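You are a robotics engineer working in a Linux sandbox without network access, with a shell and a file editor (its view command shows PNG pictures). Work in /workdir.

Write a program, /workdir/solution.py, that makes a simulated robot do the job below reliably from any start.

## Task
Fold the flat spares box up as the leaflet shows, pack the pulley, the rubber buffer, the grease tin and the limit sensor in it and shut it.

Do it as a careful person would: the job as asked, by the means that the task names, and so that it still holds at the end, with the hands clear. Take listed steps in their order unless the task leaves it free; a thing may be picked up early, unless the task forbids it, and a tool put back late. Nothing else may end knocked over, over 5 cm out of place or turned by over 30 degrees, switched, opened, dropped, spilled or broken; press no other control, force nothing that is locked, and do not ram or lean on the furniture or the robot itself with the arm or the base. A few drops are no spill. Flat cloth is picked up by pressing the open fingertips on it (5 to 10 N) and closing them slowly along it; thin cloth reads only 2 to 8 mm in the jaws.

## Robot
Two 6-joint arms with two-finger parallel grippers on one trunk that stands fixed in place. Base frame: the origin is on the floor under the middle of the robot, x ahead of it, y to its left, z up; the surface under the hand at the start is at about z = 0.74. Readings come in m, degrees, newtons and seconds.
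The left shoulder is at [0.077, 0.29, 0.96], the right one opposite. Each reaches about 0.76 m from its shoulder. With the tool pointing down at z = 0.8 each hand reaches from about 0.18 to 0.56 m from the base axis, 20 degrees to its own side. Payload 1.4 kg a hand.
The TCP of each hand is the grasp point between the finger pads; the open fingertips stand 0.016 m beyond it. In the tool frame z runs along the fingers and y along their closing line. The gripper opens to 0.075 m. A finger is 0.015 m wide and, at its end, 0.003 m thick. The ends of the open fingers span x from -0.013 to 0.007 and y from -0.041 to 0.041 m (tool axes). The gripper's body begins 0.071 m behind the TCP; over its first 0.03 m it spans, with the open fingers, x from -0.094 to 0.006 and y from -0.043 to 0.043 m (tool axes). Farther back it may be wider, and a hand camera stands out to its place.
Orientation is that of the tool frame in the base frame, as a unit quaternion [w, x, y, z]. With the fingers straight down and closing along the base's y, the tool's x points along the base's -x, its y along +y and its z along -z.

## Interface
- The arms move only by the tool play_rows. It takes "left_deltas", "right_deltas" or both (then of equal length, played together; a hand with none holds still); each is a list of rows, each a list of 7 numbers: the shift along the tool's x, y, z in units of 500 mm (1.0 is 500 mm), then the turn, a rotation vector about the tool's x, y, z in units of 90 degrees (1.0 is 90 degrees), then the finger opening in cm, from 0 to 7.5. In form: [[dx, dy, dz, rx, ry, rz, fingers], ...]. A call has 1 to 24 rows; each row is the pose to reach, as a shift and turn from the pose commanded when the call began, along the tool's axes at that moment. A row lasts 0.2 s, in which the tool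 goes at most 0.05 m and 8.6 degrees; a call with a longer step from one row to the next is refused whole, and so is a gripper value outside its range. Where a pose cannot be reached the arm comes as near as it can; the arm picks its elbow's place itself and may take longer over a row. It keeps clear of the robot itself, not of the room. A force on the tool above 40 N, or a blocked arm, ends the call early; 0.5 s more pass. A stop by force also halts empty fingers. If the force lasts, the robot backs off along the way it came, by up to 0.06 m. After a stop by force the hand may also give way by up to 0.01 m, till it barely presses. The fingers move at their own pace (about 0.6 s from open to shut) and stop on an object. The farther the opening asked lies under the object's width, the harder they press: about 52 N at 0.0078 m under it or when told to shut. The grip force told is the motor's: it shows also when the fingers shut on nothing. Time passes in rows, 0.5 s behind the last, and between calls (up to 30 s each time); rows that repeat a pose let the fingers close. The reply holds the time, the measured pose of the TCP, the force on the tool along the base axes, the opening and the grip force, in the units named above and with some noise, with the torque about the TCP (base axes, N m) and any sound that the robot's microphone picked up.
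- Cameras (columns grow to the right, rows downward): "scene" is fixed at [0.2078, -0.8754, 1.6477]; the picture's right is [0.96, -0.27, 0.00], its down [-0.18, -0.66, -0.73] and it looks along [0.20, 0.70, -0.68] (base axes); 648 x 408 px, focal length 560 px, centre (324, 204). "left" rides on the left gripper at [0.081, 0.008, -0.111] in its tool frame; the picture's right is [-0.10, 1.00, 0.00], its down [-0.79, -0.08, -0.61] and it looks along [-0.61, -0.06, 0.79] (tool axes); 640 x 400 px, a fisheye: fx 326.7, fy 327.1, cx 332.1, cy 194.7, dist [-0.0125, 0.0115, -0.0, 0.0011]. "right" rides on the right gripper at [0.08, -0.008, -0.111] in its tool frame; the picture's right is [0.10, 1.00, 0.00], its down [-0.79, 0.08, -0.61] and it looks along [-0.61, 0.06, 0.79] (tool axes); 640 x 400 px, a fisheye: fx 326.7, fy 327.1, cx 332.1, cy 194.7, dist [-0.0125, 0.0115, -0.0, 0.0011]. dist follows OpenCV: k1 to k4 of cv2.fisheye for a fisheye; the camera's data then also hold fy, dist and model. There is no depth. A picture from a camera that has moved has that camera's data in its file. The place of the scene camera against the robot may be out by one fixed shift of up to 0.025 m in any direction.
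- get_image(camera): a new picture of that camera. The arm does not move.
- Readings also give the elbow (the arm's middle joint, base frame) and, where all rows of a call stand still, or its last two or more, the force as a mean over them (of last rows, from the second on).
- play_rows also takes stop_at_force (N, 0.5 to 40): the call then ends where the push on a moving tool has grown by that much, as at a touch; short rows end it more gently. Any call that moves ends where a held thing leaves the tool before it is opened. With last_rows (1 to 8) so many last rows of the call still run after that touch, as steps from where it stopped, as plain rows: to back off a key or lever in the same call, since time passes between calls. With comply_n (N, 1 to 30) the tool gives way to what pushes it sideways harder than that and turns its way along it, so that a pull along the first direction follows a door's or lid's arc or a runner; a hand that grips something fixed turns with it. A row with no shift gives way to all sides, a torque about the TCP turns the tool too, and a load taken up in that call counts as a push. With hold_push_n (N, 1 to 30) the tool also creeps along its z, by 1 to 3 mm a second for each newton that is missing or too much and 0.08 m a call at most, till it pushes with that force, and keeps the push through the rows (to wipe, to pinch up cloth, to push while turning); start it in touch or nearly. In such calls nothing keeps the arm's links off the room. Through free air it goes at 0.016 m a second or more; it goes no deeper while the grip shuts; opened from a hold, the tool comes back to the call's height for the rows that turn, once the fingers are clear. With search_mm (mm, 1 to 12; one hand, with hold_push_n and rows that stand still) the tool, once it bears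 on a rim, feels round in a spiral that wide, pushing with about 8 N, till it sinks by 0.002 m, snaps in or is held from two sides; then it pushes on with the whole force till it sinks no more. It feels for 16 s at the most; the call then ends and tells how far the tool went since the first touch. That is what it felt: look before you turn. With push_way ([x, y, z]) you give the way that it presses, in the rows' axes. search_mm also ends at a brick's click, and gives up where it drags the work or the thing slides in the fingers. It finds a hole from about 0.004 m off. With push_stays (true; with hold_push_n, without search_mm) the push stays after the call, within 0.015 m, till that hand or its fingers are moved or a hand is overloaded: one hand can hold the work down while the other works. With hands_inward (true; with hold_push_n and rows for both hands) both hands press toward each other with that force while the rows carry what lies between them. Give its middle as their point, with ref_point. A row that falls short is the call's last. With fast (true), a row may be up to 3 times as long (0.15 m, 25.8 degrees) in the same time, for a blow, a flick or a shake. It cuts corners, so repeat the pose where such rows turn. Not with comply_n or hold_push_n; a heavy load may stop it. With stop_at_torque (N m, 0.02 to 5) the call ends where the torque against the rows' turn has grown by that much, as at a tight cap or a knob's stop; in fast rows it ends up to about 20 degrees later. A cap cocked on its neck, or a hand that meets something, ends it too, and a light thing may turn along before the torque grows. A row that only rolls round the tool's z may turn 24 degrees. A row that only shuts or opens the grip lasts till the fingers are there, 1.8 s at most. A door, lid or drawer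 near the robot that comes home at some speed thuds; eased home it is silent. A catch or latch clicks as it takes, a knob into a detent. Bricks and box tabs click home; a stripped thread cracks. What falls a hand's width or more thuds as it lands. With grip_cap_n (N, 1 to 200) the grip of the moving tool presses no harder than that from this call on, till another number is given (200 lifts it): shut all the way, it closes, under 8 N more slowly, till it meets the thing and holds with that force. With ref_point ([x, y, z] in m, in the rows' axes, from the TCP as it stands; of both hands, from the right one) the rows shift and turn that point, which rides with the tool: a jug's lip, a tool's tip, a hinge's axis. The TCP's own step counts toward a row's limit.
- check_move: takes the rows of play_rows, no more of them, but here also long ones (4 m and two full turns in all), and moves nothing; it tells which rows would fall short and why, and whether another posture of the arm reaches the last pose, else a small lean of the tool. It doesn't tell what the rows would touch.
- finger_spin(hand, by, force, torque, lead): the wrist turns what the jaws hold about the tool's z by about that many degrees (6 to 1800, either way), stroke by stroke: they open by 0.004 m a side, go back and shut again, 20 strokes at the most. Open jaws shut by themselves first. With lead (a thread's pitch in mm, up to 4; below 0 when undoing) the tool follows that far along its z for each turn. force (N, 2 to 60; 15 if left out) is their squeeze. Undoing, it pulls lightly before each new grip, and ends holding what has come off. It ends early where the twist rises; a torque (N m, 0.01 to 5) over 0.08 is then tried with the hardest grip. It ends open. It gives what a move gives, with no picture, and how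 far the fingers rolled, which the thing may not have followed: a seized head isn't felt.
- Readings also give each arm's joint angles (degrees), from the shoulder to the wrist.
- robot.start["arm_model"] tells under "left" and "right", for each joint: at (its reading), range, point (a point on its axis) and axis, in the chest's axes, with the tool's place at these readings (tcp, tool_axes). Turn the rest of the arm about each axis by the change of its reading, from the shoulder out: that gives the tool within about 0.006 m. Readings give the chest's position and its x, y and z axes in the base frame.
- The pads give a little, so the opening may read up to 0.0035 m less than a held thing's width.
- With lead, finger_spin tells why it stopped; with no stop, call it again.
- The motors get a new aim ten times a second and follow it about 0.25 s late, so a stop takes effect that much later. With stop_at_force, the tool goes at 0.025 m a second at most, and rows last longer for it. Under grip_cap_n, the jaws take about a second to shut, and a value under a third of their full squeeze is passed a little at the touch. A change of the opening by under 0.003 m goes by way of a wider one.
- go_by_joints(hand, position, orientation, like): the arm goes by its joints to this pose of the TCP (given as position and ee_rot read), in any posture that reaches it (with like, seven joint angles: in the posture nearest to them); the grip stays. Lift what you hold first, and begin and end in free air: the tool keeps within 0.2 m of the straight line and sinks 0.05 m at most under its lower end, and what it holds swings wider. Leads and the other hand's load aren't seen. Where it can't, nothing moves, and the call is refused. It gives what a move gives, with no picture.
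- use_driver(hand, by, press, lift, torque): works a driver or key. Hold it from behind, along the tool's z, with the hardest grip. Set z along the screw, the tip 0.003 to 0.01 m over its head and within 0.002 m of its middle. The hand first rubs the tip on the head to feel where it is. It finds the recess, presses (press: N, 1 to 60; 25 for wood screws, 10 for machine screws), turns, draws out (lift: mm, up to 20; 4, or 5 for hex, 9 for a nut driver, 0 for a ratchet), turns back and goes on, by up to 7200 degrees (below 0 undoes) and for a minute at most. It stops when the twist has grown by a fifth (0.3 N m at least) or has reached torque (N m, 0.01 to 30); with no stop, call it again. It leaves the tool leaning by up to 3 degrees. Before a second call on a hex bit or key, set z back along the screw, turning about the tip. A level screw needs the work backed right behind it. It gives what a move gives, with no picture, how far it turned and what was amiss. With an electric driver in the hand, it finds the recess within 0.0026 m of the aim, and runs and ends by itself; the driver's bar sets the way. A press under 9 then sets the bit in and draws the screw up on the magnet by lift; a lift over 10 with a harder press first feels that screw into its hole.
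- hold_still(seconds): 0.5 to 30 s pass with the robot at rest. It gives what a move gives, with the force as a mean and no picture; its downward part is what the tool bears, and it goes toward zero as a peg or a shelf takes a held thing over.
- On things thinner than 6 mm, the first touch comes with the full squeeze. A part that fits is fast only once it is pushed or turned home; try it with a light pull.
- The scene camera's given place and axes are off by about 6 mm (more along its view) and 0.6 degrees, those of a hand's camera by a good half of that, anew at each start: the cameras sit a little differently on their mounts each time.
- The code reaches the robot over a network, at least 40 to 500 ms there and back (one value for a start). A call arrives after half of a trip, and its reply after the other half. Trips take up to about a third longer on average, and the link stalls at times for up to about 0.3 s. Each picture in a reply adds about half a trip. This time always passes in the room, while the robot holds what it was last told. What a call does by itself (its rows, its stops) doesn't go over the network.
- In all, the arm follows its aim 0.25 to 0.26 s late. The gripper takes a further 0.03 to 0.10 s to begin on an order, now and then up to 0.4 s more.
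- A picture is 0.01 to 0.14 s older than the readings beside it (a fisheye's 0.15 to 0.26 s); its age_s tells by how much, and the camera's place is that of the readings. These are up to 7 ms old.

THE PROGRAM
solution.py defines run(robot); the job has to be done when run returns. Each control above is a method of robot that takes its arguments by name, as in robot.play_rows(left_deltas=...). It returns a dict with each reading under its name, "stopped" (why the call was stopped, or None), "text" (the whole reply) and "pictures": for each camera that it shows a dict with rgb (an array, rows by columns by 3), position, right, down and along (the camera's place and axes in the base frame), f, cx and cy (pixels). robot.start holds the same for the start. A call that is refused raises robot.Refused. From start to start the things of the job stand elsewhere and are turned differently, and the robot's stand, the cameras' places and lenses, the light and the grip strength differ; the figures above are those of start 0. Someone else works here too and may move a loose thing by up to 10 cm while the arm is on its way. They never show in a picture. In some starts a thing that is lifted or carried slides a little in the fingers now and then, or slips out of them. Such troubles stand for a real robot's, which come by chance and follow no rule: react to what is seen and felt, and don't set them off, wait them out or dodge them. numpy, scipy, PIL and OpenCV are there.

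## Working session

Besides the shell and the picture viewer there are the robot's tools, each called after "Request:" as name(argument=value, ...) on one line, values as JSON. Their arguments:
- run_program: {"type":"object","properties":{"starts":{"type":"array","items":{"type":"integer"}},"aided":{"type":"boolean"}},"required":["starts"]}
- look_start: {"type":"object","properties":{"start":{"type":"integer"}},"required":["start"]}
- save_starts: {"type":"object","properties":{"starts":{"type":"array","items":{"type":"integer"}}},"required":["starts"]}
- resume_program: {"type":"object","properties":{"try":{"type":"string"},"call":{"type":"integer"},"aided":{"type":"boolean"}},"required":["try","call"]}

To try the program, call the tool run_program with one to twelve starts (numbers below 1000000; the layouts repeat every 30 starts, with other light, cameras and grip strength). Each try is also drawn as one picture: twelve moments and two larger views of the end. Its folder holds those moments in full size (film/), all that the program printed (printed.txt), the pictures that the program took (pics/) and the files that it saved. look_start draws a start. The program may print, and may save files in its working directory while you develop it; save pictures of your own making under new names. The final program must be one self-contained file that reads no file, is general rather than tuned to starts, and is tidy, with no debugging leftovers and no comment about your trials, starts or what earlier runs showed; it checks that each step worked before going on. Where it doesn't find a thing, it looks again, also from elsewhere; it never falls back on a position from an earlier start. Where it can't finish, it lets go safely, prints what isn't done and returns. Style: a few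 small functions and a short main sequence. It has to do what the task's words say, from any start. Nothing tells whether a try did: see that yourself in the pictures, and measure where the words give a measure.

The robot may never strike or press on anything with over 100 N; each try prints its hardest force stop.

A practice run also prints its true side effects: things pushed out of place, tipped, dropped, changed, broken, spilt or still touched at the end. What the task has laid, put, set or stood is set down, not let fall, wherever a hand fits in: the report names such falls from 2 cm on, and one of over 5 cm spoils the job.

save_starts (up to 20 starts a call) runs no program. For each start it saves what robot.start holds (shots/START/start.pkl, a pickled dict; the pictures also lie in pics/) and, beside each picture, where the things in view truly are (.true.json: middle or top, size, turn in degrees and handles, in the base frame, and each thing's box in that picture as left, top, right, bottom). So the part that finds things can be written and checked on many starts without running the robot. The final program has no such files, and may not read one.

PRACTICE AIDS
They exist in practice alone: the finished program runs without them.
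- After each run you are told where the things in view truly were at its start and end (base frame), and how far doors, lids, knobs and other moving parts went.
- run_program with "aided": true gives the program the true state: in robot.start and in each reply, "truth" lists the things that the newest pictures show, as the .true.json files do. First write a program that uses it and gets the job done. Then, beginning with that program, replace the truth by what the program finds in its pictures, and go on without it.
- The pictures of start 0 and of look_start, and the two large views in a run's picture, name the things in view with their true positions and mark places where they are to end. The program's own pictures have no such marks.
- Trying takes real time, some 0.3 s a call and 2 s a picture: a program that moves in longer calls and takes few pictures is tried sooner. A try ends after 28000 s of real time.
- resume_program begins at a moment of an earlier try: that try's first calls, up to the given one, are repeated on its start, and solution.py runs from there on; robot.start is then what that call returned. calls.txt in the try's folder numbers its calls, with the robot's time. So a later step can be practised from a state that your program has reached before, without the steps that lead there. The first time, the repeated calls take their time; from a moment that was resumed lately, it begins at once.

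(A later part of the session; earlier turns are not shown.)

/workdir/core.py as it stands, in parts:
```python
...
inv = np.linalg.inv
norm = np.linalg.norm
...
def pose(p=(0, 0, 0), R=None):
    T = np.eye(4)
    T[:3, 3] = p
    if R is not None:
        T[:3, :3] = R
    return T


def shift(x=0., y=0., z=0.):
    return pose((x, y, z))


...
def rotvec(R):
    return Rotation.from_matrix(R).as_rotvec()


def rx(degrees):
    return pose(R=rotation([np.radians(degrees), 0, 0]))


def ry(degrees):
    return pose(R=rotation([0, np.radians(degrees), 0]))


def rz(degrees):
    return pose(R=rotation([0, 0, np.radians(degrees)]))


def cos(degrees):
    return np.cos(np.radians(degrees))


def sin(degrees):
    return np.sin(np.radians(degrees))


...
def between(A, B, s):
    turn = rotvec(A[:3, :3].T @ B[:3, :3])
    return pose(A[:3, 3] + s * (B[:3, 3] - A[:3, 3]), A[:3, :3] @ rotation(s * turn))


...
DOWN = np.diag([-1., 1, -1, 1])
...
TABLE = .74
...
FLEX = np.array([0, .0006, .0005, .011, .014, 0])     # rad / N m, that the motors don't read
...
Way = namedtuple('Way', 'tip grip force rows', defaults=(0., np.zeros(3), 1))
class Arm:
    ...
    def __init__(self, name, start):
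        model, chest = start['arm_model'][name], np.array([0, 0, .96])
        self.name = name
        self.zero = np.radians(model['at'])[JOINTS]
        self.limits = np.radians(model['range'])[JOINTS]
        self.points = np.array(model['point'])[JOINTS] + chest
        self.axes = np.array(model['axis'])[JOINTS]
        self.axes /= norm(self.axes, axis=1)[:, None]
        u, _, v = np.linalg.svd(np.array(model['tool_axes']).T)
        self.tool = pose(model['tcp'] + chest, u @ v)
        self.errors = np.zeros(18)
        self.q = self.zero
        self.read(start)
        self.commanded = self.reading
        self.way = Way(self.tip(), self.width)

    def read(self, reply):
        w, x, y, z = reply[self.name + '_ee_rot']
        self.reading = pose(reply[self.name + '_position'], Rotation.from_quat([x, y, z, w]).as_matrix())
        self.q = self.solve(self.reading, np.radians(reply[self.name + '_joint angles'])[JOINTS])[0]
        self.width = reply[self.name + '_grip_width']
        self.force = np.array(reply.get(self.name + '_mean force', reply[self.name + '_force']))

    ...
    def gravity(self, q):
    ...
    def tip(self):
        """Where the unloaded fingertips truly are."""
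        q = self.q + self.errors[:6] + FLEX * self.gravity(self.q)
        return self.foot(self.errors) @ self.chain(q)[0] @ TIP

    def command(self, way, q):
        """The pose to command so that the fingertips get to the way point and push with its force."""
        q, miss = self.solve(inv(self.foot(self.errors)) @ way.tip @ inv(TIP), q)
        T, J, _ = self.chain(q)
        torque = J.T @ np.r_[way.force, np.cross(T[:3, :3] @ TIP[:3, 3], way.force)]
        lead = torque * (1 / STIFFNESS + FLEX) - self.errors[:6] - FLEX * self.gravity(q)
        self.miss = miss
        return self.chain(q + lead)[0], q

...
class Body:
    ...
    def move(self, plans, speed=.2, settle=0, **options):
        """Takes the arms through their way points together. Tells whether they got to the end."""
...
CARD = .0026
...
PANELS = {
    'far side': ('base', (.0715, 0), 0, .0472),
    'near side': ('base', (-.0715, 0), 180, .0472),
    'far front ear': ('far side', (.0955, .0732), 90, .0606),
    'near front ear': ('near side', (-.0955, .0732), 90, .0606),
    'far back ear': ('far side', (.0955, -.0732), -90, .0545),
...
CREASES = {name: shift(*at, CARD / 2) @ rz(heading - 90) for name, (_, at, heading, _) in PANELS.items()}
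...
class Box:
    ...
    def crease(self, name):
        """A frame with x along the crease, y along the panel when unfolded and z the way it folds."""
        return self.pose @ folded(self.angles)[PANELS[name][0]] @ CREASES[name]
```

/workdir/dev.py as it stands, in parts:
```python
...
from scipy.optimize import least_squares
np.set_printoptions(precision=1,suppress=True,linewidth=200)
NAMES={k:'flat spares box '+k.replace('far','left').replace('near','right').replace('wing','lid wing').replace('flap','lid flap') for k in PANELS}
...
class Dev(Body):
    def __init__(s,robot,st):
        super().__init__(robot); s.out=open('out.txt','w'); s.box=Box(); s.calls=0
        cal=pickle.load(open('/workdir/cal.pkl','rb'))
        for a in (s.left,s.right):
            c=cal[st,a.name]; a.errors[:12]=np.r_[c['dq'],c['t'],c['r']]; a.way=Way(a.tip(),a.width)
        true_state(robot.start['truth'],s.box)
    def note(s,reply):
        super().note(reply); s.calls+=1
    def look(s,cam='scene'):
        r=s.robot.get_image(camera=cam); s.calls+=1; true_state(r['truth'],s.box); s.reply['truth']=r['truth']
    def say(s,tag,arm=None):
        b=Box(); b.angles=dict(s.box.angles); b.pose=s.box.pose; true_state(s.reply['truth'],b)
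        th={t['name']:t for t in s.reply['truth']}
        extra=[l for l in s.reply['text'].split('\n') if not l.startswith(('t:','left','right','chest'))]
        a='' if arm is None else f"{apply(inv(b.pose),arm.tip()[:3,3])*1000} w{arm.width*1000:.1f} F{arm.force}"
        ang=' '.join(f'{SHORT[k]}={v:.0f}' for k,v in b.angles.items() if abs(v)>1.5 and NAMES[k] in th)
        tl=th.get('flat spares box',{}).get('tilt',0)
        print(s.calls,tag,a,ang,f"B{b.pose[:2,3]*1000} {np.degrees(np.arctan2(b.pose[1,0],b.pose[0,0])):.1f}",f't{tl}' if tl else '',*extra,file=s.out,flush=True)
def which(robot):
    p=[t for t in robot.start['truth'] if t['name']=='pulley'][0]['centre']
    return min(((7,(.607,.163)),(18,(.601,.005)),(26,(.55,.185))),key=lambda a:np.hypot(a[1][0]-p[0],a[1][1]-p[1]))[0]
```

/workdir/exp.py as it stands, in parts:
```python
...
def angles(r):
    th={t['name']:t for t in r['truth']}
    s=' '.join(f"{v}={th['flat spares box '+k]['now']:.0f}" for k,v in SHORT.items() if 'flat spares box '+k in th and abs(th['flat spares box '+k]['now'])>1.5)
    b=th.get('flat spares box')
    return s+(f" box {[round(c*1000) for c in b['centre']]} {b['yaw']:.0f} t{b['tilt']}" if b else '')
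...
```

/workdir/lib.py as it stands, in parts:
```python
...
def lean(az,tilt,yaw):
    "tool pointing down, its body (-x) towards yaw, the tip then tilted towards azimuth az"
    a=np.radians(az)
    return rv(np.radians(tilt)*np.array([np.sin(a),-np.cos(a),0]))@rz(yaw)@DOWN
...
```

```bash
cd /workdir && python3 - <<'EOF'
s=open('core.py').read()
s=s.replace("self.errors = np.zeros(18)","self.errors = np.r_[np.zeros(18), FLEX]")
s=s.replace("q = self.q + self.errors[:6] + FLEX * self.gravity(self.q)","q = self.q + self.errors[:6] + self.errors[18:] * self.gravity(self.q)")
s=s.replace("- self.errors[:6] - FLEX * self.gravity(q)","- self.errors[:6] - self.errors[18:] * self.gravity(q)")
s=s.replace("        self.miss = miss\n","        self.miss = max(self.miss, miss)\n").replace("        self.q = self.zero\n","        self.q, self.miss = self.zero, 0\n")
open('core.py','w').write(s)
s=open('dev.py').read()
s=s.replace("a.errors[:12]=np.r_[c['dq'],c['t'],c['r']];","a.errors[:]=np.r_[c['dq'],c['t'],c['r'],c['mount'],c['c']];")
s=s.replace("        print(s.calls,tag","        for m in (s.left,s.right):\n            if m.miss>1e-3: extra.append(f'MISS {m.name} {m.miss:.3f}')\n            m.miss=0\n        print(s.calls,tag")
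open('dev.py','w').write(s)
EOF
cat > seq.py <<'EOF'
from dev import *
HOME=shift(.32,.035,TABLE)
Z=np.array([0,0,1.])
def up(way,dz): return Way(shift(z=dz)@way.tip,way.grip)
def lift_off(b,arms,dz=.06):
    b.move({a:[Way(a.way.tip,a.way.grip,rows=2),up(a.way,dz)] for a in arms})
def drag(b):
    box=b.box; spots={b.left:shift(0,.10,CARD)@DOWN,b.right:shift(0,-.15,CARD)@DOWN}
    def tip(T,a): 
        p=(T@spots[a])[:3,3]; return pose(p)@DOWN
    b.move({a:[Way(shift(z=.04)@tip(box.pose,a))] for a in spots},settle=1)
    b.move({a:[Way(shift(z=-.001)@tip(box.pose,a)),Way(tip(box.pose,a),0,-7*Z,2)] for a in spots},speed=.06,settle=1); b.say('pressed',b.left)
    plans={}
    for a in spots:
        d=tip(HOME,a)[:3,3]-tip(box.pose,a)[:3,3]; F=-7*Z+3*d/max(norm(d),.01)
        plans[a]=[Way(tip(between(box.pose,HOME,s),a),0,F,2) for s in np.linspace(0,1,6)]+[Way(tip(HOME,a),0,-7*Z)]
    b.move(plans,speed=1,settle=1); b.say('dragged',b.left)
    lift_off(b,spots); b.look(); b.say('off')
def hold(b,arm,place,lean,force=18):
    T=b.box.pose@shift(*place,CARD)@lean@DOWN
    b.move({arm:[Way(shift(z=.05)@T)]},settle=1)
    b.move({arm:[Way(shift(z=-.001)@T),Way(shift(z=-.001)@T),Way(T,0,-force*Z,3)]},speed=.06,settle=1); b.look(); b.say('hold',arm)
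def straddle(b,arm,name,along,flip,lead=None):
    H=b.box.crease(name)@shift(x=along); L=PANELS[name][3]+(.003 if name=='inner wall' else 0); turn=rz(180*flip)@DOWN
    lead=np.degrees(np.arcsin(.004/L))
    def way(w,tilt,z=0,force=0,grip=None,rows=1):
        return Way(H@shift(0,-.010,CARD/2+z)@rx(-tilt)@shift(y=w/2)@turn,w if grip is None else grip,-force*Z,rows)
    w=L+.018
    b.move({arm:[way(w,lead,.04)]},settle=1,grip_cap_n=8)
    b.move({arm:[way(w,lead,.001),way(w,lead,0,14,rows=2)]},speed=.06,settle=1); b.say('down',arm)
    b.move({arm:[way(w,lead,0,14,0)]},settle=6); b.say('shut',arm)
    w=arm.width
    if w>L-.01:
        now=arm.tip(); pivot=(H@shift(0,(inv(H)@now)[1,3]-w/2-.001,CARD/2))
        turned=lambda a:pivot@rx(a)@inv(pivot)@pose(now[:3,3],arm.way.tip[:3,:3])
        done=b.move({arm:[Way(turned(a),0,-12*Z) for a in (5,12,20,28,35)]},settle=1); b.say('turned',arm)
    T=arm.way.tip
    b.move({arm:[Way(T,arm.width+.012,arm.way.force),Way(T,arm.width+.012,rows=2),Way(T@shift(z=-.05),arm.width+.012)]},grip_cap_n=200); b.look(); b.say('off',arm)
def moment(angle,width): return .72*width*np.interp(angle,[0,30,90,170],[0,.5,1,1.3])
def sweep(b,arm,name,along,flip,lead=5,roll=0,top=168,width=.146):
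    H=b.box.crease(name)@shift(x=along); L=PANELS[name][3]; a0=b.box.angles[name]
    bite=np.clip(L*sin(a0)-.001,.003,.011); R=rx(-lead)@ry(roll)@rz(180*flip)@DOWN
    def way(a,back=0,dz=0,push=1):
        if a<90: p=np.array([0,L*cos(a)+.0045+back,L*sin(a)-bite+dz])
        else: p=np.array([0,(L-bite)*cos(a)+.0043*sin(a)+back,(L-bite)*sin(a)-.0013*cos(a)+dz])
        radial=np.array([0,cos(a),sin(a)]); tangent=np.array([0,-sin(a),cos(a)])
        F=tangent*moment(a,width)/(L if a<90 else L-bite)*np.clip((a-a0)/15,0,1)-radial*np.interp(a,[15,50,80],[3,2,0])
        return Way(H@pose(p)@R,0,H[:3,:3]@F*push)
    b.move({arm:[way(a0,.008,.05,0)]},settle=1)
    b.move({arm:[way(a0,.008,0,0),way(a0,0,0,0),way(a0)]},speed=.06,settle=1); b.say('engaged',arm)
    b.move({arm:[way(a) for a in np.linspace(a0,90,9)[1:]]},settle=1); b.say('90',arm)
    b.move({arm:[way(a) for a in np.linspace(90,top,8)[1:]]},settle=2); b.say('top',arm); b.look(arm.name); b.look()
    b.move({arm:[way(a,push=(a-90)/(top-90)) for a in np.linspace(top,95,5)[1:]]+[way(95,.008,.05,0)]}); b.look(); b.say('off',arm)
def raise_panel(b,arm,name,along,flip,**kw):
    for i in range(3):
        if b.box.angles[name]>6: break
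        straddle(b,arm,name,along,flip)
    if b.box.angles[name]>6: sweep(b,arm,name,along,flip,**kw)
def ear(b,arm,name):
    sx=1 if 'far' in name else -1; sy=1 if 'front' in name else -1
    # frame: origin on the ear's crease at the table, x outward, y along the unfolded ear
    P=b.box.pose; hinge=np.array([sx*.0715,sy*.0732]); r=.033; z=.032
    R=rz(-90 if arm is b.left else 90)@DOWN
    def way(x,y,w,dz=0,F=(0,0,0)):
        return Way(P@shift(hinge[0]+sx*x,hinge[1]+sy*y,z+dz)@R,w,P[:3,:3]@(np.array(F)*[sx,sy,1]))
    def push(a,w):
        n=np.array([cos(a),sin(a)])
        p=r*np.array([-sin(a),cos(a)])+n*(.0013+.004)
        return way(p[0]+w/2+.0015,p[1],w,0,np.r_[-n*1.0,0])
    b.move({arm:[way(.025,r,0,.05)]},settle=1)
    b.move({arm:[way(.025,r,0)]+[push(a,np.interp(a,[0,90],[0,.056])) for a in np.arange(0,136,15)]},speed=.1,settle=1); b.say('135',arm); b.look(arm.name); b.look()
    b.move({arm:[way(-.009,-.028,.032),way(-.005,-.03,.02),way(-.003,-.03,.011)]},settle=2,grip_cap_n=10); b.say('pinch',arm); b.look(arm.name); b.look()
    b.move({arm:[way(-.012,-.03,.04),way(-.012,-.03,.04),way(-.012,-.025,.04,.05)]},grip_cap_n=200); b.look(); b.say('off',arm)
EOF
cat > solution.py <<'EOF'
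import sys; sys.path.insert(0,'/workdir')
from seq import *
def run(robot):
    b=Dev(robot,which(robot)); b.look()
    drag(b)
    b.move({b.left:[up(b.left.way,.03)]})
    hold(b,b.right,(0,-.095),rx(25))
    raise_panel(b,b.left,'far side',-.025,0,roll=-12)
    raise_panel(b,b.left,'near side',.02,1)
    ear(b,b.left,'far front ear')
    ear(b,b.left,'near front ear')
EOF
python3 - <<'EOF'
from core import *
np.set_printoptions(precision=2,suppress=True)
for n,f,roll in (('far side',0,-12),('near side',1,0)):
    T=CREASES[n]@shift(x=-.025)@rx(-5)@ry(roll)@rz(180*f)@DOWN; print(T)
print(rx(25)@DOWN)
EOF
```

```text
[[-0.02  1.   -0.09  0.07]
 [ 0.98  0.   -0.21  0.03]
 [-0.21 -0.09 -0.97  0.  ]
 [ 0.    0.    0.    1.  ]]
[[ 0.    1.    0.09 -0.07]
 [ 1.   -0.   -0.   -0.03]
 [ 0.    0.09 -1.    0.  ]
 [ 0.    0.    0.    1.  ]]
[[-1.    0.    0.    0.  ]
 [ 0.    0.91  0.42  0.  ]
 [ 0.    0.42 -0.91  0.  ]
 [ 0.    0.    0.    1.  ]]
```

Request:
run_program(starts=[18,26], aided=true)

```text
start 18: the program ran to its end; ended at 110 s after 62 calls; force stops 0; side effects: spares box back is still touched; picture: runs/014_start18/film.png
truly, at the start (base frame, m): flat spares box middle [0.36, 0.019, 0.741], turned -175.0 degrees; pulley middle [0.601, 0.005, 0.749], turned 83.0 degrees; flat spares box inside top [0.36, 0.018, 0.743], turned -175.0 degrees; rubber buffer middle [0.531, 0.125, 0.749], turned -149.0 degrees; grease tin middle [0.634, 0.217, 0.749], turned -13.0 degrees; limit sensor middle [0.568, -0.074, 0.748], turned 68.0 degrees; flat spares box inner wall middle [0.347, 0.173, 0.741], turned to 0.0 degrees (shut 90.0, open 0.0); flat spares box wall top middle [0.349, 0.146, 0.741], turned to -0.0 degrees (shut 90.0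, open 0.0); flat spares box front wall middle [0.351, 0.119, 0.741], turned to -0.0 degrees (shut 90.0, open 0.0); flat spares box back wall middle [0.369, -0.081, 0.741], turned to -0.0 degrees (shut 90.0, open 0.0); flat spares box right back ear middle [0.274, -0.088, 0.741], turned to 0.0 degrees (shut 90.0, open 0.0); flat spares box left front ear middle [0.446, 0.13, 0.741], turned to -0.0 degrees (shut 90.0, open 0.0); flat spares box right side middle [0.265, 0.011, 0.741], turned to -0.0 degrees (shut 90.0, open 0.0); flat spares box right front ear middle [0.257, 0.113, 0.741], turned to -0.0 degrees (shut 90.0, open 0.0); flat spares box lid middle [0.377, -0.175, 0.741], turned to 0.0 degrees (shut 90.0, open 0.0); flat spares box right lid wing middle [0.292, -0.185, 0.741], turned to 0.0 degrees (shut 90.0, open 0.0)
truly, at the end (base frame, m): flat spares box middle [0.327, 0.033, 0.741], turned -178.0 degrees; pulley middle [0.601, 0.005, 0.749], turned 83.0 degrees; flat spares box inside top [0.327, 0.031, 0.743], turned -178.0 degrees; rubber buffer middle [0.531, 0.125, 0.749], turned -149.0 degrees; grease tin middle [0.634, 0.217, 0.749], turned -13.0 degrees; limit sensor middle [0.568, -0.074, 0.748], turned 68.0 degrees; flat spares box back wall middle [0.331, -0.068, 0.741], turned to 0.0 degrees (shut 90.0, open 0.0); flat spares box left back ear middle [0.409, -0.064, 0.764], turned to -2.7 degrees (shut 90.0, open 0.0); flat spares box lid middle [0.335, -0.163, 0.742], turned to 0.3 degrees (shut 90.0, open 0.0); flat spares box right back ear middle [0.237, -0.071, 0.747], turned to 1.2 degrees (shut 90.0, open 0.0); flat spares box right lid wing middle [0.251, -0.169, 0.742], turned to 0.2 degrees (shut 90.0, open 0.0); flat spares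 box left lid wing middle [0.42, -0.162, 0.742], turned to 0.2 degrees (shut 90.0, open 0.0); flat spares box left side middle [0.404, 0.036, 0.765], turned to 76.8 degrees (shut 90.0, open 0.0); flat spares box right side middle [0.232, 0.028, 0.746], turned to 11.5 degrees (shut 90.0, open 0.0); flat spares box right front ear middle [0.228, 0.131, 0.746], turned to 0.0 degrees (shut 90.0, open 0.0); flat spares box front wall middle [0.323, 0.133, 0.742], turned to 0.1 degrees (shut 90.0, open 0.0)
truly, parts that move: flat spares box inner wall turns from 90 (shut) to 0 (open) degrees: 0 at the start, 0 to 0 on the way, 0 at the end; flat spares box wall top turns from 90 (shut) to 0 (open) degrees: -0 at the start, -0 to 0.2 on the way, 0.2 at the end; flat spares box front wall turns from 90 (shut) to 0 (open) degrees: -0 at the start, -0 to 0.1 on the way, 0.1 at the end; flat spares box back wall turns from 90 (shut) to 0 (open) degrees: -0 at the start, -0 to 0.1 on the way, 0 at the end; flat spares box right back ear turns from 90 (shut) to 0 (open) degrees: 0 at the start, 0 to 1.3 on the way, 1.2 at the end; flat spares box left front ear turns from 90 (shut) to 0 (open) degrees: -0 at the start, -13.1 to -0 on the way, -2.5 at the end; flat spares box right side turns from 90 (shut) to 0 (open) degrees: -0 at the start, -0 to 35 on the way, 11.5 at the end; flat spares box right front ear turns from 90 (shut) to 0 (open) degrees: -0 at the start, -0 to -0 on the way, 0 at the end

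start 26: the program ran to its end; ended at 127 s after 61 calls; force stops 1, the hardest at 40 N; side effects: spares box back is still touched; picture: runs/014_start26/film.png
truly, at the start (base frame, m): flat spares box middle [0.351, 0.028, 0.741], turned 170.0 degrees; pulley middle [0.55, 0.185, 0.749], turned 179.0 degrees; flat spares box inside top [0.351, 0.027, 0.743], turned 170.0 degrees; rubber buffer middle [0.567, -0.119, 0.749], turned -114.0 degrees; grease tin middle [0.558, 0.03, 0.749], turned -34.0 degrees; limit sensor middle [0.595, 0.126, 0.748], turned 98.0 degrees; flat spares box back wall middle [0.333, -0.07, 0.741], turned to -0.0 degrees (shut 90.0, open 0.0); flat spares box lid middle [0.316, -0.164, 0.741], turned to 0.0 degrees (shut 90.0, open 0.0); flat spares box right lid wing middle [0.232, -0.152, 0.741], turned to 0.0 degrees (shut 90.0, open 0.0); flat spares box right back ear middle [0.24, -0.053, 0.741], turned to 0.0 degrees (shut 90.0, open 0.0); flat spares box left lid wing middle [0.399, -0.182, 0.741], turned to 0.0 degrees (shut 90.0, open 0.0); flat spares box left back ear middle [0.427, -0.086, 0.741], turned to 0.0 degrees (shut 90.0, open 0.0); flat spares box inner wall middle [0.378, 0.18, 0.741], turned to 0.0 degrees (shut 90.0, open 0.0); flat spares box wall top middle [0.373, 0.154, 0.741], turned to -0.0 degrees (shut 90.0, open 0.0); flat spares box right front ear middle [0.276, 0.146, 0.741], turned to -0.0 degrees (shut 90.0, open 0.0); flat spares box lid flap middle [0.3, -0.253, 0.741], turned to 0.0 degrees (shut 90.0, open 0.0)
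truly, at the end (base frame, m): flat spares box middle [0.337, 0.033, 0.741], turned 172.0 degrees; pulley middle [0.55, 0.185, 0.749], turned 179.0 degrees; flat spares box inside top [0.336, 0.031, 0.743], turned 172.0 degrees; rubber buffer middle [0.567, -0.119, 0.749], turned -114.0 degrees; grease tin middle [0.558, 0.03, 0.749], turned -34.0 degrees; limit sensor middle [0.595, 0.126, 0.748], turned 98.0 degrees; flat spares box back wall middle [0.322, -0.066, 0.741], turned to -0.0 degrees (shut 90.0, open 0.0); flat spares box lid middle [0.309, -0.16, 0.741], turned to 0.0 degrees (shut 90.0, open 0.0); flat spares box right back ear middle [0.228, -0.052, 0.742], turned to 0.2 degrees (shut 90.0, open 0.0); flat spares box left back ear middle [0.416, -0.079, 0.742], turned to 0.8 degrees (shut 90.0, open 0.0); flat spares box right side middle [0.242, 0.047, 0.741], turned to 0.0 degrees (shut 90.0, open 0.0); flat spares box right front ear middle [0.257, 0.148, 0.742], turned to 1.0 degrees (shut 90.0, open 0.0); flat spares box right lid wing middle [0.224, -0.151, 0.742], turned to 0.3 degrees (shut 90.0, open 0.0); flat spares box left lid wing middle [0.392, -0.175, 0.742], turned to 0.1 degrees (shut 90.0, open 0.0); flat spares box front wall middle [0.351, 0.132, 0.742], turned to 0.1 degrees (shut 90.0, open 0.0); flat spares box wall top middle [0.355, 0.159, 0.742], turned to 0.3 degrees (shut 90.0, open 0.0)
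truly, parts that move: flat spares box back wall turns from 90 (shut) to 0 (open) degrees: -0 at the start, -0 to -0 on the way, -0 at the end; flat spares box lid turns from 90 (shut) to 0 (open) degrees: 0 at the start, 0 to 0.1 on the way, 0 at the end; flat spares box right lid wing turns from 90 (shut) to 0 (open) degrees: 0 at the start, 0 to 0.3 on the way, 0.3 at the end; flat spares box right back ear turns from 90 (shut) to 0 (open) degrees: 0 at the start, 0 to 0.2 on the way, 0.2 at the end; flat spares box left lid wing turns from 90 (shut) to 0 (open) degrees: 0 at the start, 0 to 0.1 on the way, 0.1 at the end; flat spares box left back ear turns from 90 (shut) to 0 (open) degrees: 0 at the start, 0 to 0.9 on the way, 0.8 at the end; flat spares box inner wall turns from 90 (shut) to 0 (open) degrees: 0 at the start, 0 to 0 on the way, 0 at the end; flat spares box wall top turns from 90 (shut) to 0 (open) degrees: -0 at the start, -0 to 0.3 on the way, 0.3 at the end
```

```bash
cd /workdir && for s in 18 26; do echo == $s; cut -c1-200 runs/014_start$s/out.txt; done
```

```text
== 18
3 pressed [ -0.0482 102.5958   0.4045] w0.0 F[1.2 0.7 5.7]  B[360.0937  19.2216] 4.9 
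4 dragged [ -0.9204 103.2348   0.6443] w0.0 F[ 4.5 -2.1  3.1]  B[327.6635  32.3098] 2.2 
6 off   B[327.5782  32.3072] 2.2 
10 hold [  -1.5988 -100.1411   -1.9051] w0.0 F[-1.9 -0.7 20.7]  B[327.6177  32.3346] 2.2 
12 down [92.1585 28.2151 -1.5259] w64.6 F[ 0.3 -0.6 17.4]  B[327.5786  32.2787] 2.2 
13 shut [96.6773 27.5337 -2.7003] w40.9 F[-1.15  2.16 15.68]  B[327.8331  32.4898] 2.1 
14 turned [87.7426 29.2912  4.6699] w24.8 F[-2.2  0.  18. ]  B[327.8332  32.4898] 2.1 
16 off [76.1059 23.8085 51.9864] w36.5 F[ 4.5 -3.8 -2.6] FS=2 B[327.8361  32.4901] 2.1 
18 down [91.545  26.0121 -1.3041] w65.2 F[-5.3  3.2 16.4] FS=2 B[327.8361  32.4901] 2.1 
19 shut [96.9641 25.8053 -2.8174] w40.7 F[-1.38  2.41 15.21]  B[327.8469  32.5054] 2.1 
20 turned [92.5699 28.4685  9.8776] w40.7 F[-2.3 -0.3 24.5] FS=34 B[327.8382  32.5149] 2.1 
22 off [75.8741 21.4772 50.7172] w52.6 F[ 3.4 -4.  -3.6] FS=9 B[327.7694  32.4816] 2.1 
24 engaged [120.3711  28.34    -0.3186] w0.0 F[10.1 -3.3 -0.4] FS=7 B[327.8816  32.5078] 2.1 
25 90 [90.2109 28.6958 39.3845] w0.0 F[ 2.   4.  -0.8] FS=69 B[326.5855  32.3633] 2.5 
26 top [45.7422 27.4503 18.4346] w0.0 F[ 5.07  2.2  21.51] FS=142 FFE=-8 FBE=-9 B[326.486   32.4329] 2.5 
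30 off [84.6104 22.682  88.7319] w0.0 F[ 1.4 -1.3 -2.2] FS=77 FFE=-2 FBE=-3 B[326.4866  32.3818] 2.6 
32 down [-99.4534  22.5337  -2.4971] w64.8 F[-0.3 -2.9 13. ] FS=77 FBE=-3 B[326.5233  32.3538] 2.6 
33 shut [-92.27    22.6501  -2.7353] w49.3 F[-1.41  0.71 13.28] FS=77 FBE=-3 B[326.5233  32.3538] 2.6 
34 turned [-89.0703  22.594   11.7803] w42.7 F[-3.7 -0.2 12. ] FS=77 NS=35 FBE=-3 B[326.6948  32.4937] 2.5 
36 off [-63.3031  17.5096  53.8992] w54.7 F[ 0.5 -1.8 -3.2] FS=77 NS=12 FBE=-3 B[326.8161  32.5158] 2.4 
38 engaged [-131.2753   21.3457   38.7539] w0.0 F[-0.4  0.5  2.2] FS=77 NS=12 FBE=-3 B[326.8161  32.5158] 2.4 
39 90 [-81.8362  18.3601  74.3867] w0.0 F[-1.8  1.5  1. ] FS=77 NS=12 FBE=-3 B[326.8161  32.5158] 2.4 
40 top [-52.1834  19.7702  39.7108] w0.0 F[-1.81  1.19  2.04] FS=77 NS=12 FBE=-3 B[326.8161  32.5158] 2.4 
44 off [-90.5258  14.1257 117.4408] w0.0 F[ 1.4 -0.5 -3.2] FS=77 NS=12 FBE=-3 B[326.7397  32.4983] 2.5 
46 135 [59.7494 52.1262 56.2187] w55.4 F[-6.4  4.7 -0.2] FS=77 FFE=-2 FBE=-3 B[326.9328  32.5393] 2.4 
49 pinch [52.3775 42.8249 56.1828] w31.7 F[-5.51  4.25  0.92] FS=77 FFE=-2 FBE=-3 B[326.9328  32.5393] 2.4 
53 off [ 47.538   45.0993 104.412 ] w39.6 F[ 1.  -1.3 -2.9] FS=77 NS=12 FFE=-2 FBE=-3 B[326.8203  32.4859] 2.4 
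55 135 [-91.3767  51.3858  63.6264] w55.6 F[-2.8  5.8 -0.7] FS=77 NS=12 FBE=-3 B[326.8161  32.5158] 2.4 
58 pinch [-85.7109  42.1121  62.4854] w33.8 F[-0.15  1.82  0.67] FS=77 NS=12 FBE=-3 B[326.8371  32.6036] 2.4 
62 off [-72.345   43.59   108.9541] w39.6 F[ 0.7 -0.9 -3.1] FS=77 NS=12 FBE=-3 B[326.8371  32.6036] 2.4 
== 26
3 pressed [ -1.0855 102.7559   0.0364] w0.0 F[ 1.2 -1.   3.5]  B[350.928   28.3585] -10.2 
4 dragged [ -8.3648 101.6667   0.345 ] w0.0 F[-2.2  2.6  7. ]  B[328.9573  32.4605] -5.4 
6 off   B[328.6688  32.5451] -5.4 
10 hold [  -0.6838 -101.0465   -2.3503] w0.0 F[ 1.1  0.5 20. ]  B[328.5569  32.6325] -5.3 
12 down [90.6474 26.2503 -2.0063] w64.7 F[-1.8  2.8 16.3]  B[328.6708  32.6777] -5.4 
13 shut [96.7083 26.6734 -2.9926] w39.1 F[ 3.39 -1.47 15.21]  B[329.0026  32.7838] -5.5 
14 turned [80.7274 29.207  -0.9239] w1.7 F[-4.2  0.3 14.8]  B[329.4641  32.8315] -5.7 
16 off [73.7964 21.341  51.8578] w13.9 F[ 4.2 -3.3 -3.2]  B[329.6472  32.8319] -5.7 
18 down [90.5655 26.9822 -2.0734] w64.4 F[-5.   3.5 17.2]  B[329.6472  32.8319] -5.7 
19 shut [97.2679 25.9579 -3.3047] w38.3 F[ 3.43 -2.08 15.3 ]  B[329.6303  32.9108] -5.8 
20 turned [84.4987 28.2248  1.4034] w11.9 F[-6.9  0.4 16. ]  B[329.9248  32.9467] -5.9 
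22 off [76.3362 21.2266 51.4328] w23.8 F[ 4.2 -3.3 -3.5]  B[330.0626  32.9583] -5.9 
24 down [91.3345 26.1689 -1.8999] w64.7 F[-3.1  2.6 16.3]  B[330.0626  32.9583] -5.9 
25 shut [97.3754 25.5848 -3.6059] w38.3 F[-0.67  0.71 15.45]  B[330.0275  32.9182] -5.9 
26 turned [97.5006 26.6073  3.9022] w36.5 F[-5.8  4.6  3.4]  B[330.0626  32.9583] -5.9  stops so far: 1, the hardest at 40 N stopped in row 5 (left hand): the force on the tool passed its limit at 40 
28 off [89.4342 26.3835 47.345 ] w48.7 F[ 1.1 -0.4 -4.1]  B[329.6304  32.9108] -5.8  stops so far: 1, the hardest at 40 N
30 down [-102.9152   20.3545   -0.1471] w65.5 F[0.1 0.8 2.5]  B[329.619   32.8993] -5.7  stops so far: 1, the hardest at 40 N
31 shut [-113.4111   18.9101   -0.0613] w0.0 F[-1.5   1.3   4.89]  B[332.1699  32.9447] -6.6  stops so far: 1, the hardest at 40 N
33 off [-100.439    14.2247   51.2586] w11.9 F[ 0.6  1.1 -2.4]  B[332.1699  32.9447] -6.6  stops so far: 1, the hardest at 40 N
35 down [-104.6078   18.9758   -0.763 ] w65.3 F[-0.2 -0.1  3.6]  B[332.1699  32.9447] -6.6  stops so far: 1, the hardest at 40 N
36 shut [-108.4628   17.9181   -0.003 ] w18.0 F[-0.73  0.06  4.87]  B[333.56  33.26] -7.2  stops so far: 1, the hardest at 40 N
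38 off [-99.9224  13.8254  51.6529] w29.9 F[ 0.5  0.5 -3.1]  B[334.6792  33.0795] -7.5  stops so far: 1, the hardest at 40 N
40 down [-104.2302   18.7641   -0.2643] w65.0 F[ 0.2 -0.3  3.3]  B[334.6792  33.0795] -7.5  stops so far: 1, the hardest at 40 N
41 shut [-112.4992   18.8829   -0.0706] w0.0 F[-2.05  0.63  5.52]  B[336.5668  32.9814] -8.2  stops so far: 1, the hardest at 40 N
43 off [-99.0355  14.8462  52.1359] w11.9 F[ 0.6  0.1 -4.4]  B[336.5668  32.9814] -8.2  stops so far: 1, the hardest at 40 N
45 135 [76.643  50.1014 37.2444] w56.0 F[-0.6  1.6  1.6]  B[336.639  32.992] -8.2  stops so far: 1, the hardest at 40 N
48 pinch [68.8081 41.4133 36.1062] w35.1 F[-5.74  4.66  1.09]  B[336.639  32.992] -8.2  stops so far: 1, the hardest at 40 N
52 off [60.8186 45.7002 81.5049] w40.0 F[ 1.2 -1.5 -3.2]  B[336.639  32.992] -8.2  stops so far: 1, the hardest at 40 N
54 135 [-74.7494  52.2357  37.3789] w56.0 F[-3.5  5.1  2.2]  B[336.5841  32.9317] -8.2  stops so far: 1, the hardest at 40 N
57 pinch [-69.0923  41.2302  36.8713] w35.1 F[0.44 0.76 0.37]  B[336.5841  32.9317] -8.2  stops so far: 1, the hardest at 40 N
61 off [-57.6295  44.1653  83.268 ] w40.0 F[ 0.2 -1.1 -2.8]  B[336.5841  32.9317] -8.2  stops so far: 1, the hardest at 40 N
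```

View /workdir/runs/014_start18/film.png

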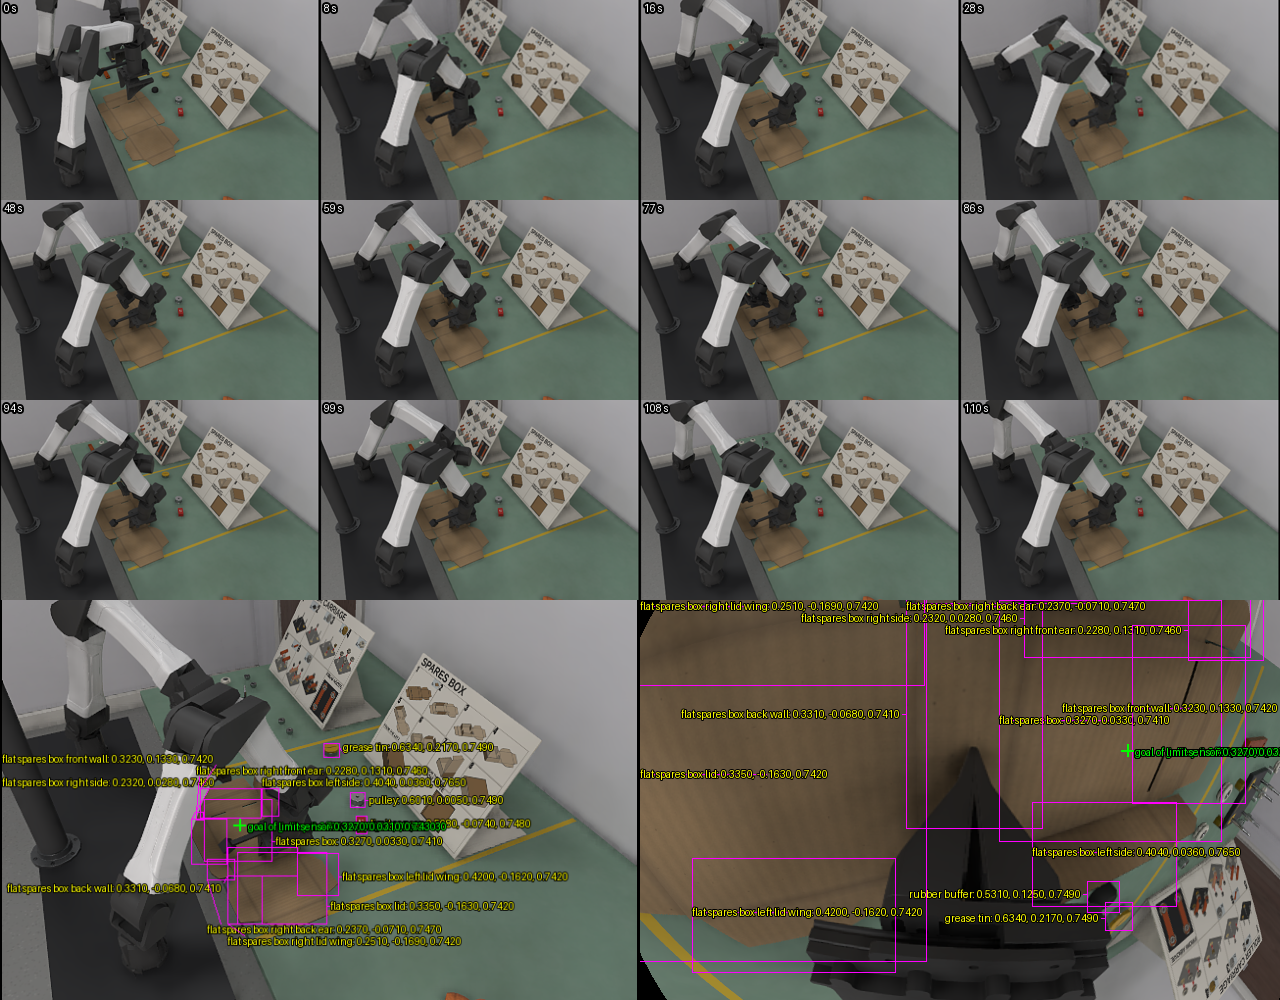

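```bash
cd /workdir && cat > solution.py <<'EOF'
import sys; sys.path.insert(0,'/workdir')
from seq import *
def probe(b,arm,tag,tips):
    rows=[]
    for T in tips:
        D=inv(arm.commanded)@T@inv(TIP)
        rows.append(np.r_[D[:3,3]/.5,rotvec(D[:3,:3])/(np.pi/2),0].tolist())
    r=b.robot.check_move(**{arm.name+'_deltas':rows})
    print(tag,r['text'][:700],file=b.out,flush=True)
def run(robot):
    b=Dev(robot,which(robot))
    b.move({b.right:[Way(shift(.3,-.3,.9)@DOWN)],b.left:[Way(shift(.3,.05,.8)@rz(-60)@DOWN)]})
    for yaw,tilt in ((-90,0),(-90,15),(0,0),(-45,0),(-135,0)):
        probe(b,b.left,(yaw,tilt),[shift(x,.05,.74)@ry(tilt)@rz(yaw)@DOWN for x in np.arange(.30,.11,-.01)])
    b.move({b.left:[Way(shift(.32,.2,.8)@rz(-60)@DOWN)],b.right:[Way(shift(.32,-.07,.76)@rx(25)@DOWN)]})
    for yaw,roll in ((-90,0),(-90,-20),(0,0),(0,-20)):
        probe(b,b.left,('hh',yaw,roll),[shift(.35,y,.76)@rx(roll)@rz(yaw)@DOWN for y in np.arange(.17,-.06,-.01)])
EOF
```

```text
(no output)
```

Request:
run_program(starts=[18], aided=true)

```text
start 18: the program ran to its end; ended at 7 s after 11 calls; force stops 0; side effects: none; picture: runs/015_start18/film.png
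truly, at the start (base frame, m): flat spares box middle [0.36, 0.019, 0.741], turned -175.0 degrees; pulley middle [0.601, 0.005, 0.749], turned 83.0 degrees; flat spares box inside top [0.36, 0.018, 0.743], turned -175.0 degrees; rubber buffer middle [0.531, 0.125, 0.749], turned -149.0 degrees; grease tin middle [0.634, 0.217, 0.749], turned -13.0 degrees; limit sensor middle [0.568, -0.074, 0.748], turned 68.0 degrees; flat spares box inner wall middle [0.347, 0.173, 0.741], turned to 0.0 degrees (shut 90.0, open 0.0); flat spares box wall top middle [0.349, 0.146, 0.741], turned to -0.0 degrees (shut 90.0, open 0.0); flat spares box front wall middle [0.351, 0.119, 0.741], turned to -0.0 degrees (shut 90.0, open 0.0); flat spares box back wall middle [0.369, -0.081, 0.741], turned to -0.0 degrees (shut 90.0, open 0.0); flat spares box right back ear middle [0.274, -0.088, 0.741], turned to 0.0 degrees (shut 90.0, open 0.0); flat spares box left front ear middle [0.446, 0.13, 0.741], turned to -0.0 degrees (shut 90.0, open 0.0); flat spares box right side middle [0.265, 0.011, 0.741], turned to -0.0 degrees (shut 90.0, open 0.0); flat spares box right front ear middle [0.257, 0.113, 0.741], turned to -0.0 degrees (shut 90.0, open 0.0); flat spares box lid middle [0.377, -0.175, 0.741], turned to 0.0 degrees (shut 90.0, open 0.0); flat spares box right lid wing middle [0.292, -0.185, 0.741], turned to 0.0 degrees (shut 90.0, open 0.0)
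truly, at the end (base frame, m): flat spares box middle [0.36, 0.019, 0.741], turned -175.0 degrees; pulley middle [0.601, 0.005, 0.749], turned 83.0 degrees; flat spares box inside top [0.36, 0.018, 0.743], turned -175.0 degrees; rubber buffer middle [0.531, 0.125, 0.749], turned -149.0 degrees; grease tin middle [0.634, 0.217, 0.749], turned -13.0 degrees; limit sensor middle [0.568, -0.074, 0.748], turned 68.0 degrees; flat spares box right back ear middle [0.274, -0.088, 0.741], turned to 0.0 degrees (shut 90.0, open 0.0); flat spares box back wall middle [0.369, -0.081, 0.741], turned to -0.0 degrees (shut 90.0, open 0.0); flat spares box inner wall middle [0.347, 0.173, 0.741], turned to 0.0 degrees (shut 90.0, open 0.0); flat spares box wall top middle [0.349, 0.146, 0.741], turned to -0.0 degrees (shut 90.0, open 0.0); flat spares box right lid wing middle [0.292, -0.185, 0.741], turned to 0.0 degrees (shut 90.0, open 0.0); flat spares box right side middle [0.265, 0.011, 0.741], turned to -0.0 degrees (shut 90.0, open 0.0); flat spares box front wall middle [0.351, 0.119, 0.741], turned to -0.0 degrees (shut 90.0, open 0.0); flat spares box lid middle [0.377, -0.175, 0.741], turned to 0.0 degrees (shut 90.0, open 0.0); flat spares box right front ear middle [0.257, 0.113, 0.741], turned to -0.0 degrees (shut 90.0, open 0.0); flat spares box left back ear middle [0.463, -0.072, 0.741], turned to 0.0 degrees (shut 90.0, open 0.0)
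truly, parts that move: flat spares box inner wall turns from 90 (shut) to 0 (open) degrees: 0 at the start, 0 to 0 on the way, 0 at the end; flat spares box wall top turns from 90 (shut) to 0 (open) degrees: -0 at the start, -0 to -0 on the way, -0 at the end; flat spares box front wall turns from 90 (shut) to 0 (open) degrees: -0 at the start, -0 to -0 on the way, -0 at the end; flat spares box back wall turns from 90 (shut) to 0 (open) degrees: -0 at the start, -0 to -0 on the way, -0 at the end; flat spares box right back ear turns from 90 (shut) to 0 (open) degrees: 0 at the start, 0 to 0 on the way, 0 at the end; flat spares box left front ear turns from 90 (shut) to 0 (open) degrees: -0 at the start, -0 to -0 on the way, -0 at the end; flat spares box right side turns from 90 (shut) to 0 (open) degrees: -0 at the start, -0 to -0 on the way, -0 at the end; flat spares box right front ear turns from 90 (shut) to 0 (open) degrees: -0 at the start, -0 to -0 on the way, -0 at the end
```

```bash
cd /workdir && cut -c1-600 runs/015_start18/out.txt
```

```text
(-90, 0) left hand would fall short: row 11, 12, 13, 14, 15, 16, 17, 18, 19 (row 11: the arm would meet the robot's body; short by 0.007 m and 0.0 degrees; no clear posture reaches the last pose from here)
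(-90, 15) left hand would fall short: row 13, 14, 15, 16, 17, 18, 19 (row 13: the arm would meet the robot's body; short by 0.005 m and 0.0 degrees; no clear posture reaches the last pose from here)
(0, 0) left hand would fall short: row 15, 16, 17, 18, 19 (row 15: the arm would meet the robot's body; short by 0.011 m and 0.0 degrees; no clear posture reaches the last pose from here)
(-45, 0) left hand would fall short: row 12, 13, 14, 15, 16, 17, 18, 19 (row 12: the arm would meet the robot's body; short by 0.004 m and 0.0 degrees; no clear posture reaches the last pose from here)
(-135, 0) left hand would fall short: row 6, 7, 8, 9, 10, 11, 12, 13, 14, 15, 16, 17, 18, 19 (row 6: the arm would meet the robot's body; short by 0.006 m and 0.0 degrees; no clear posture reaches the last pose from here)
('hh', -90, 0) left hand would fall short: row 16, 17, 18, 19, 20, 21, 22, 23 (row 16: the arm would meet the other arm; short by 0.011 m and 0.0 degrees; no clear posture reaches the last pose from here; it does with the tool turned by [-21.0, -21.0, 0.0] degrees about the base axes)
('hh', -90, -20) left hand would fall short: row 22, 23 (row 22: the arm would meet the other arm; short by 0.007 m and 0.0 degrees; no clear posture reaches the last pose from here; it does with the tool turned by [-11.0, -10.0, 4.0] degrees about the base axes)
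('hh', 0, 0) left hand would fall short: row 19, 20, 21, 22, 23 (row 19: the arm would meet the other arm; short by 0.011 m and 0.0 degrees; no clear posture reaches the last pose from here; it does with the tool turned by [-11.0, 11.0, 0.0] degrees about the base axes)
('hh', 0, -20) every row is in reach
```

```bash
cd /workdir && python3 - <<'EOF'
s=open('dev.py').read()
s=s.replace("('t:','left','right','chest')","('t:','left_','right_','chest','stops so')").replace("np.set_printoptions(precision=1,suppress=True,linewidth=200)","np.set_printoptions(formatter={'float':lambda v:f'{v:.1f}'},linewidth=200)")
s=s.replace("        super().note(reply); s.calls+=1","        super().note(reply); s.calls+=1\n        for l in reply['text'].split('\\n'):\n            if l.strip() and not l.startswith(('t:','left_','right_','chest','stops so')): print('   !',s.calls,l[:200],file=s.out)")
s=s.replace("extra=[l for l in s.reply['text'].split('\\n') if not l.startswith(('t:','left_','right_','chest','stops so'))]","extra=[]")
open('dev.py','w').write(s)
s=open('seq.py').read()
s=s.replace("HOME=shift(.32,.035,TABLE)","HOME=shift(.345,.035,TABLE)")
a=s.index('def straddle'); e=s.index('def moment')
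s=s[:a]+'''def pry(b,arm,name,along,turn,trail=8,roll=0,N=8,top=35,width=.146):
    H=b.box.crease(name)@shift(x=along); L=PANELS[name][3]+(.003 if name=='inner wall' else 0); R=rx(trail)@ry(roll)@rz(turn)@DOWN
    def way(a,back=0,dz=0,N=0,down=0,rows=1):
        p=np.array([0,L*cos(a)+.003+back,L*sin(a)-CARD/2*cos(a)+dz])
        radial=np.array([0,cos(a),sin(a)]); tangent=np.array([0,-sin(a),cos(a)])
        return Way(H@pose(p)@R,0,H[:3,:3]@(tangent*moment(a,width)/L-radial*N-down*Z),rows)
    b.move({arm:[way(0,.005,.04)]},settle=1)
    b.move({arm:[way(0,.005,-.001),way(0,.005,-.001,0,3)]},speed=.06,settle=1); b.say('down',arm)
    b.move({arm:[way(0,0,-.001,N+2,4,rows=4)]},settle=1); b.say('in',arm)
    b.move({arm:[way(0,0,0,N,1)]+[way(a,0,0,N*np.interp(a,[15,40],[1,.7])) for a in np.linspace(0,top,6)[1:]]},settle=1); b.say('up',arm)
    b.move({arm:[way(top,.015,0),way(top,.02,.02)]}); b.look(); b.say('off',arm)
'''+s[e:]
s=s.replace("def sweep(b,arm,name,along,flip,lead=5,roll=0,top=168,width=.146):","def sweep(b,arm,name,along,turn,trail=8,roll=0,top=168,width=.146):").replace("R=rx(-lead)@ry(roll)@rz(180*flip)@DOWN\n    def way(a,back=0,dz=0,push=1)","R=rx(trail)@ry(roll)@rz(turn)@DOWN\n    def way(a,back=0,dz=0,push=1)")
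s=s.replace('''def raise_panel(b,arm,name,along,flip,**kw):
    for i in range(3):
        if b.box.angles[name]>6: break
        straddle(b,arm,name,along,flip)
    if b.box.angles[name]>6: sweep(b,arm,name,along,flip,**kw)''','''def raise_panel(b,arm,name,along,turn,top=168,**kw):
    for i in range(3):
        if b.box.angles[name]>6: break
        pry(b,arm,name,along,turn,N=8+2*i,**kw)
    if b.box.angles[name]>6: sweep(b,arm,name,along,turn,top=top,**kw)''')
open('seq.py','w').write(s)
EOF
cat > solution.py <<'EOF'
import sys; sys.path.insert(0,'/workdir')
from seq import *
def run(robot):
    b=Dev(robot,which(robot)); b.look()
    drag(b); drag(b)
    b.move({b.left:[up(b.left.way,.03)]})
    hold(b,b.right,(0,-.066),rx(28),22)
    raise_panel(b,b.left,'far side',-.025,0,roll=-12,top=150)
    b.move({b.left:[up(b.left.way,.02)]})
    raise_panel(b,b.left,'near side',.025,180,roll=12,top=150)
EOF
```

```text
(no output)
```

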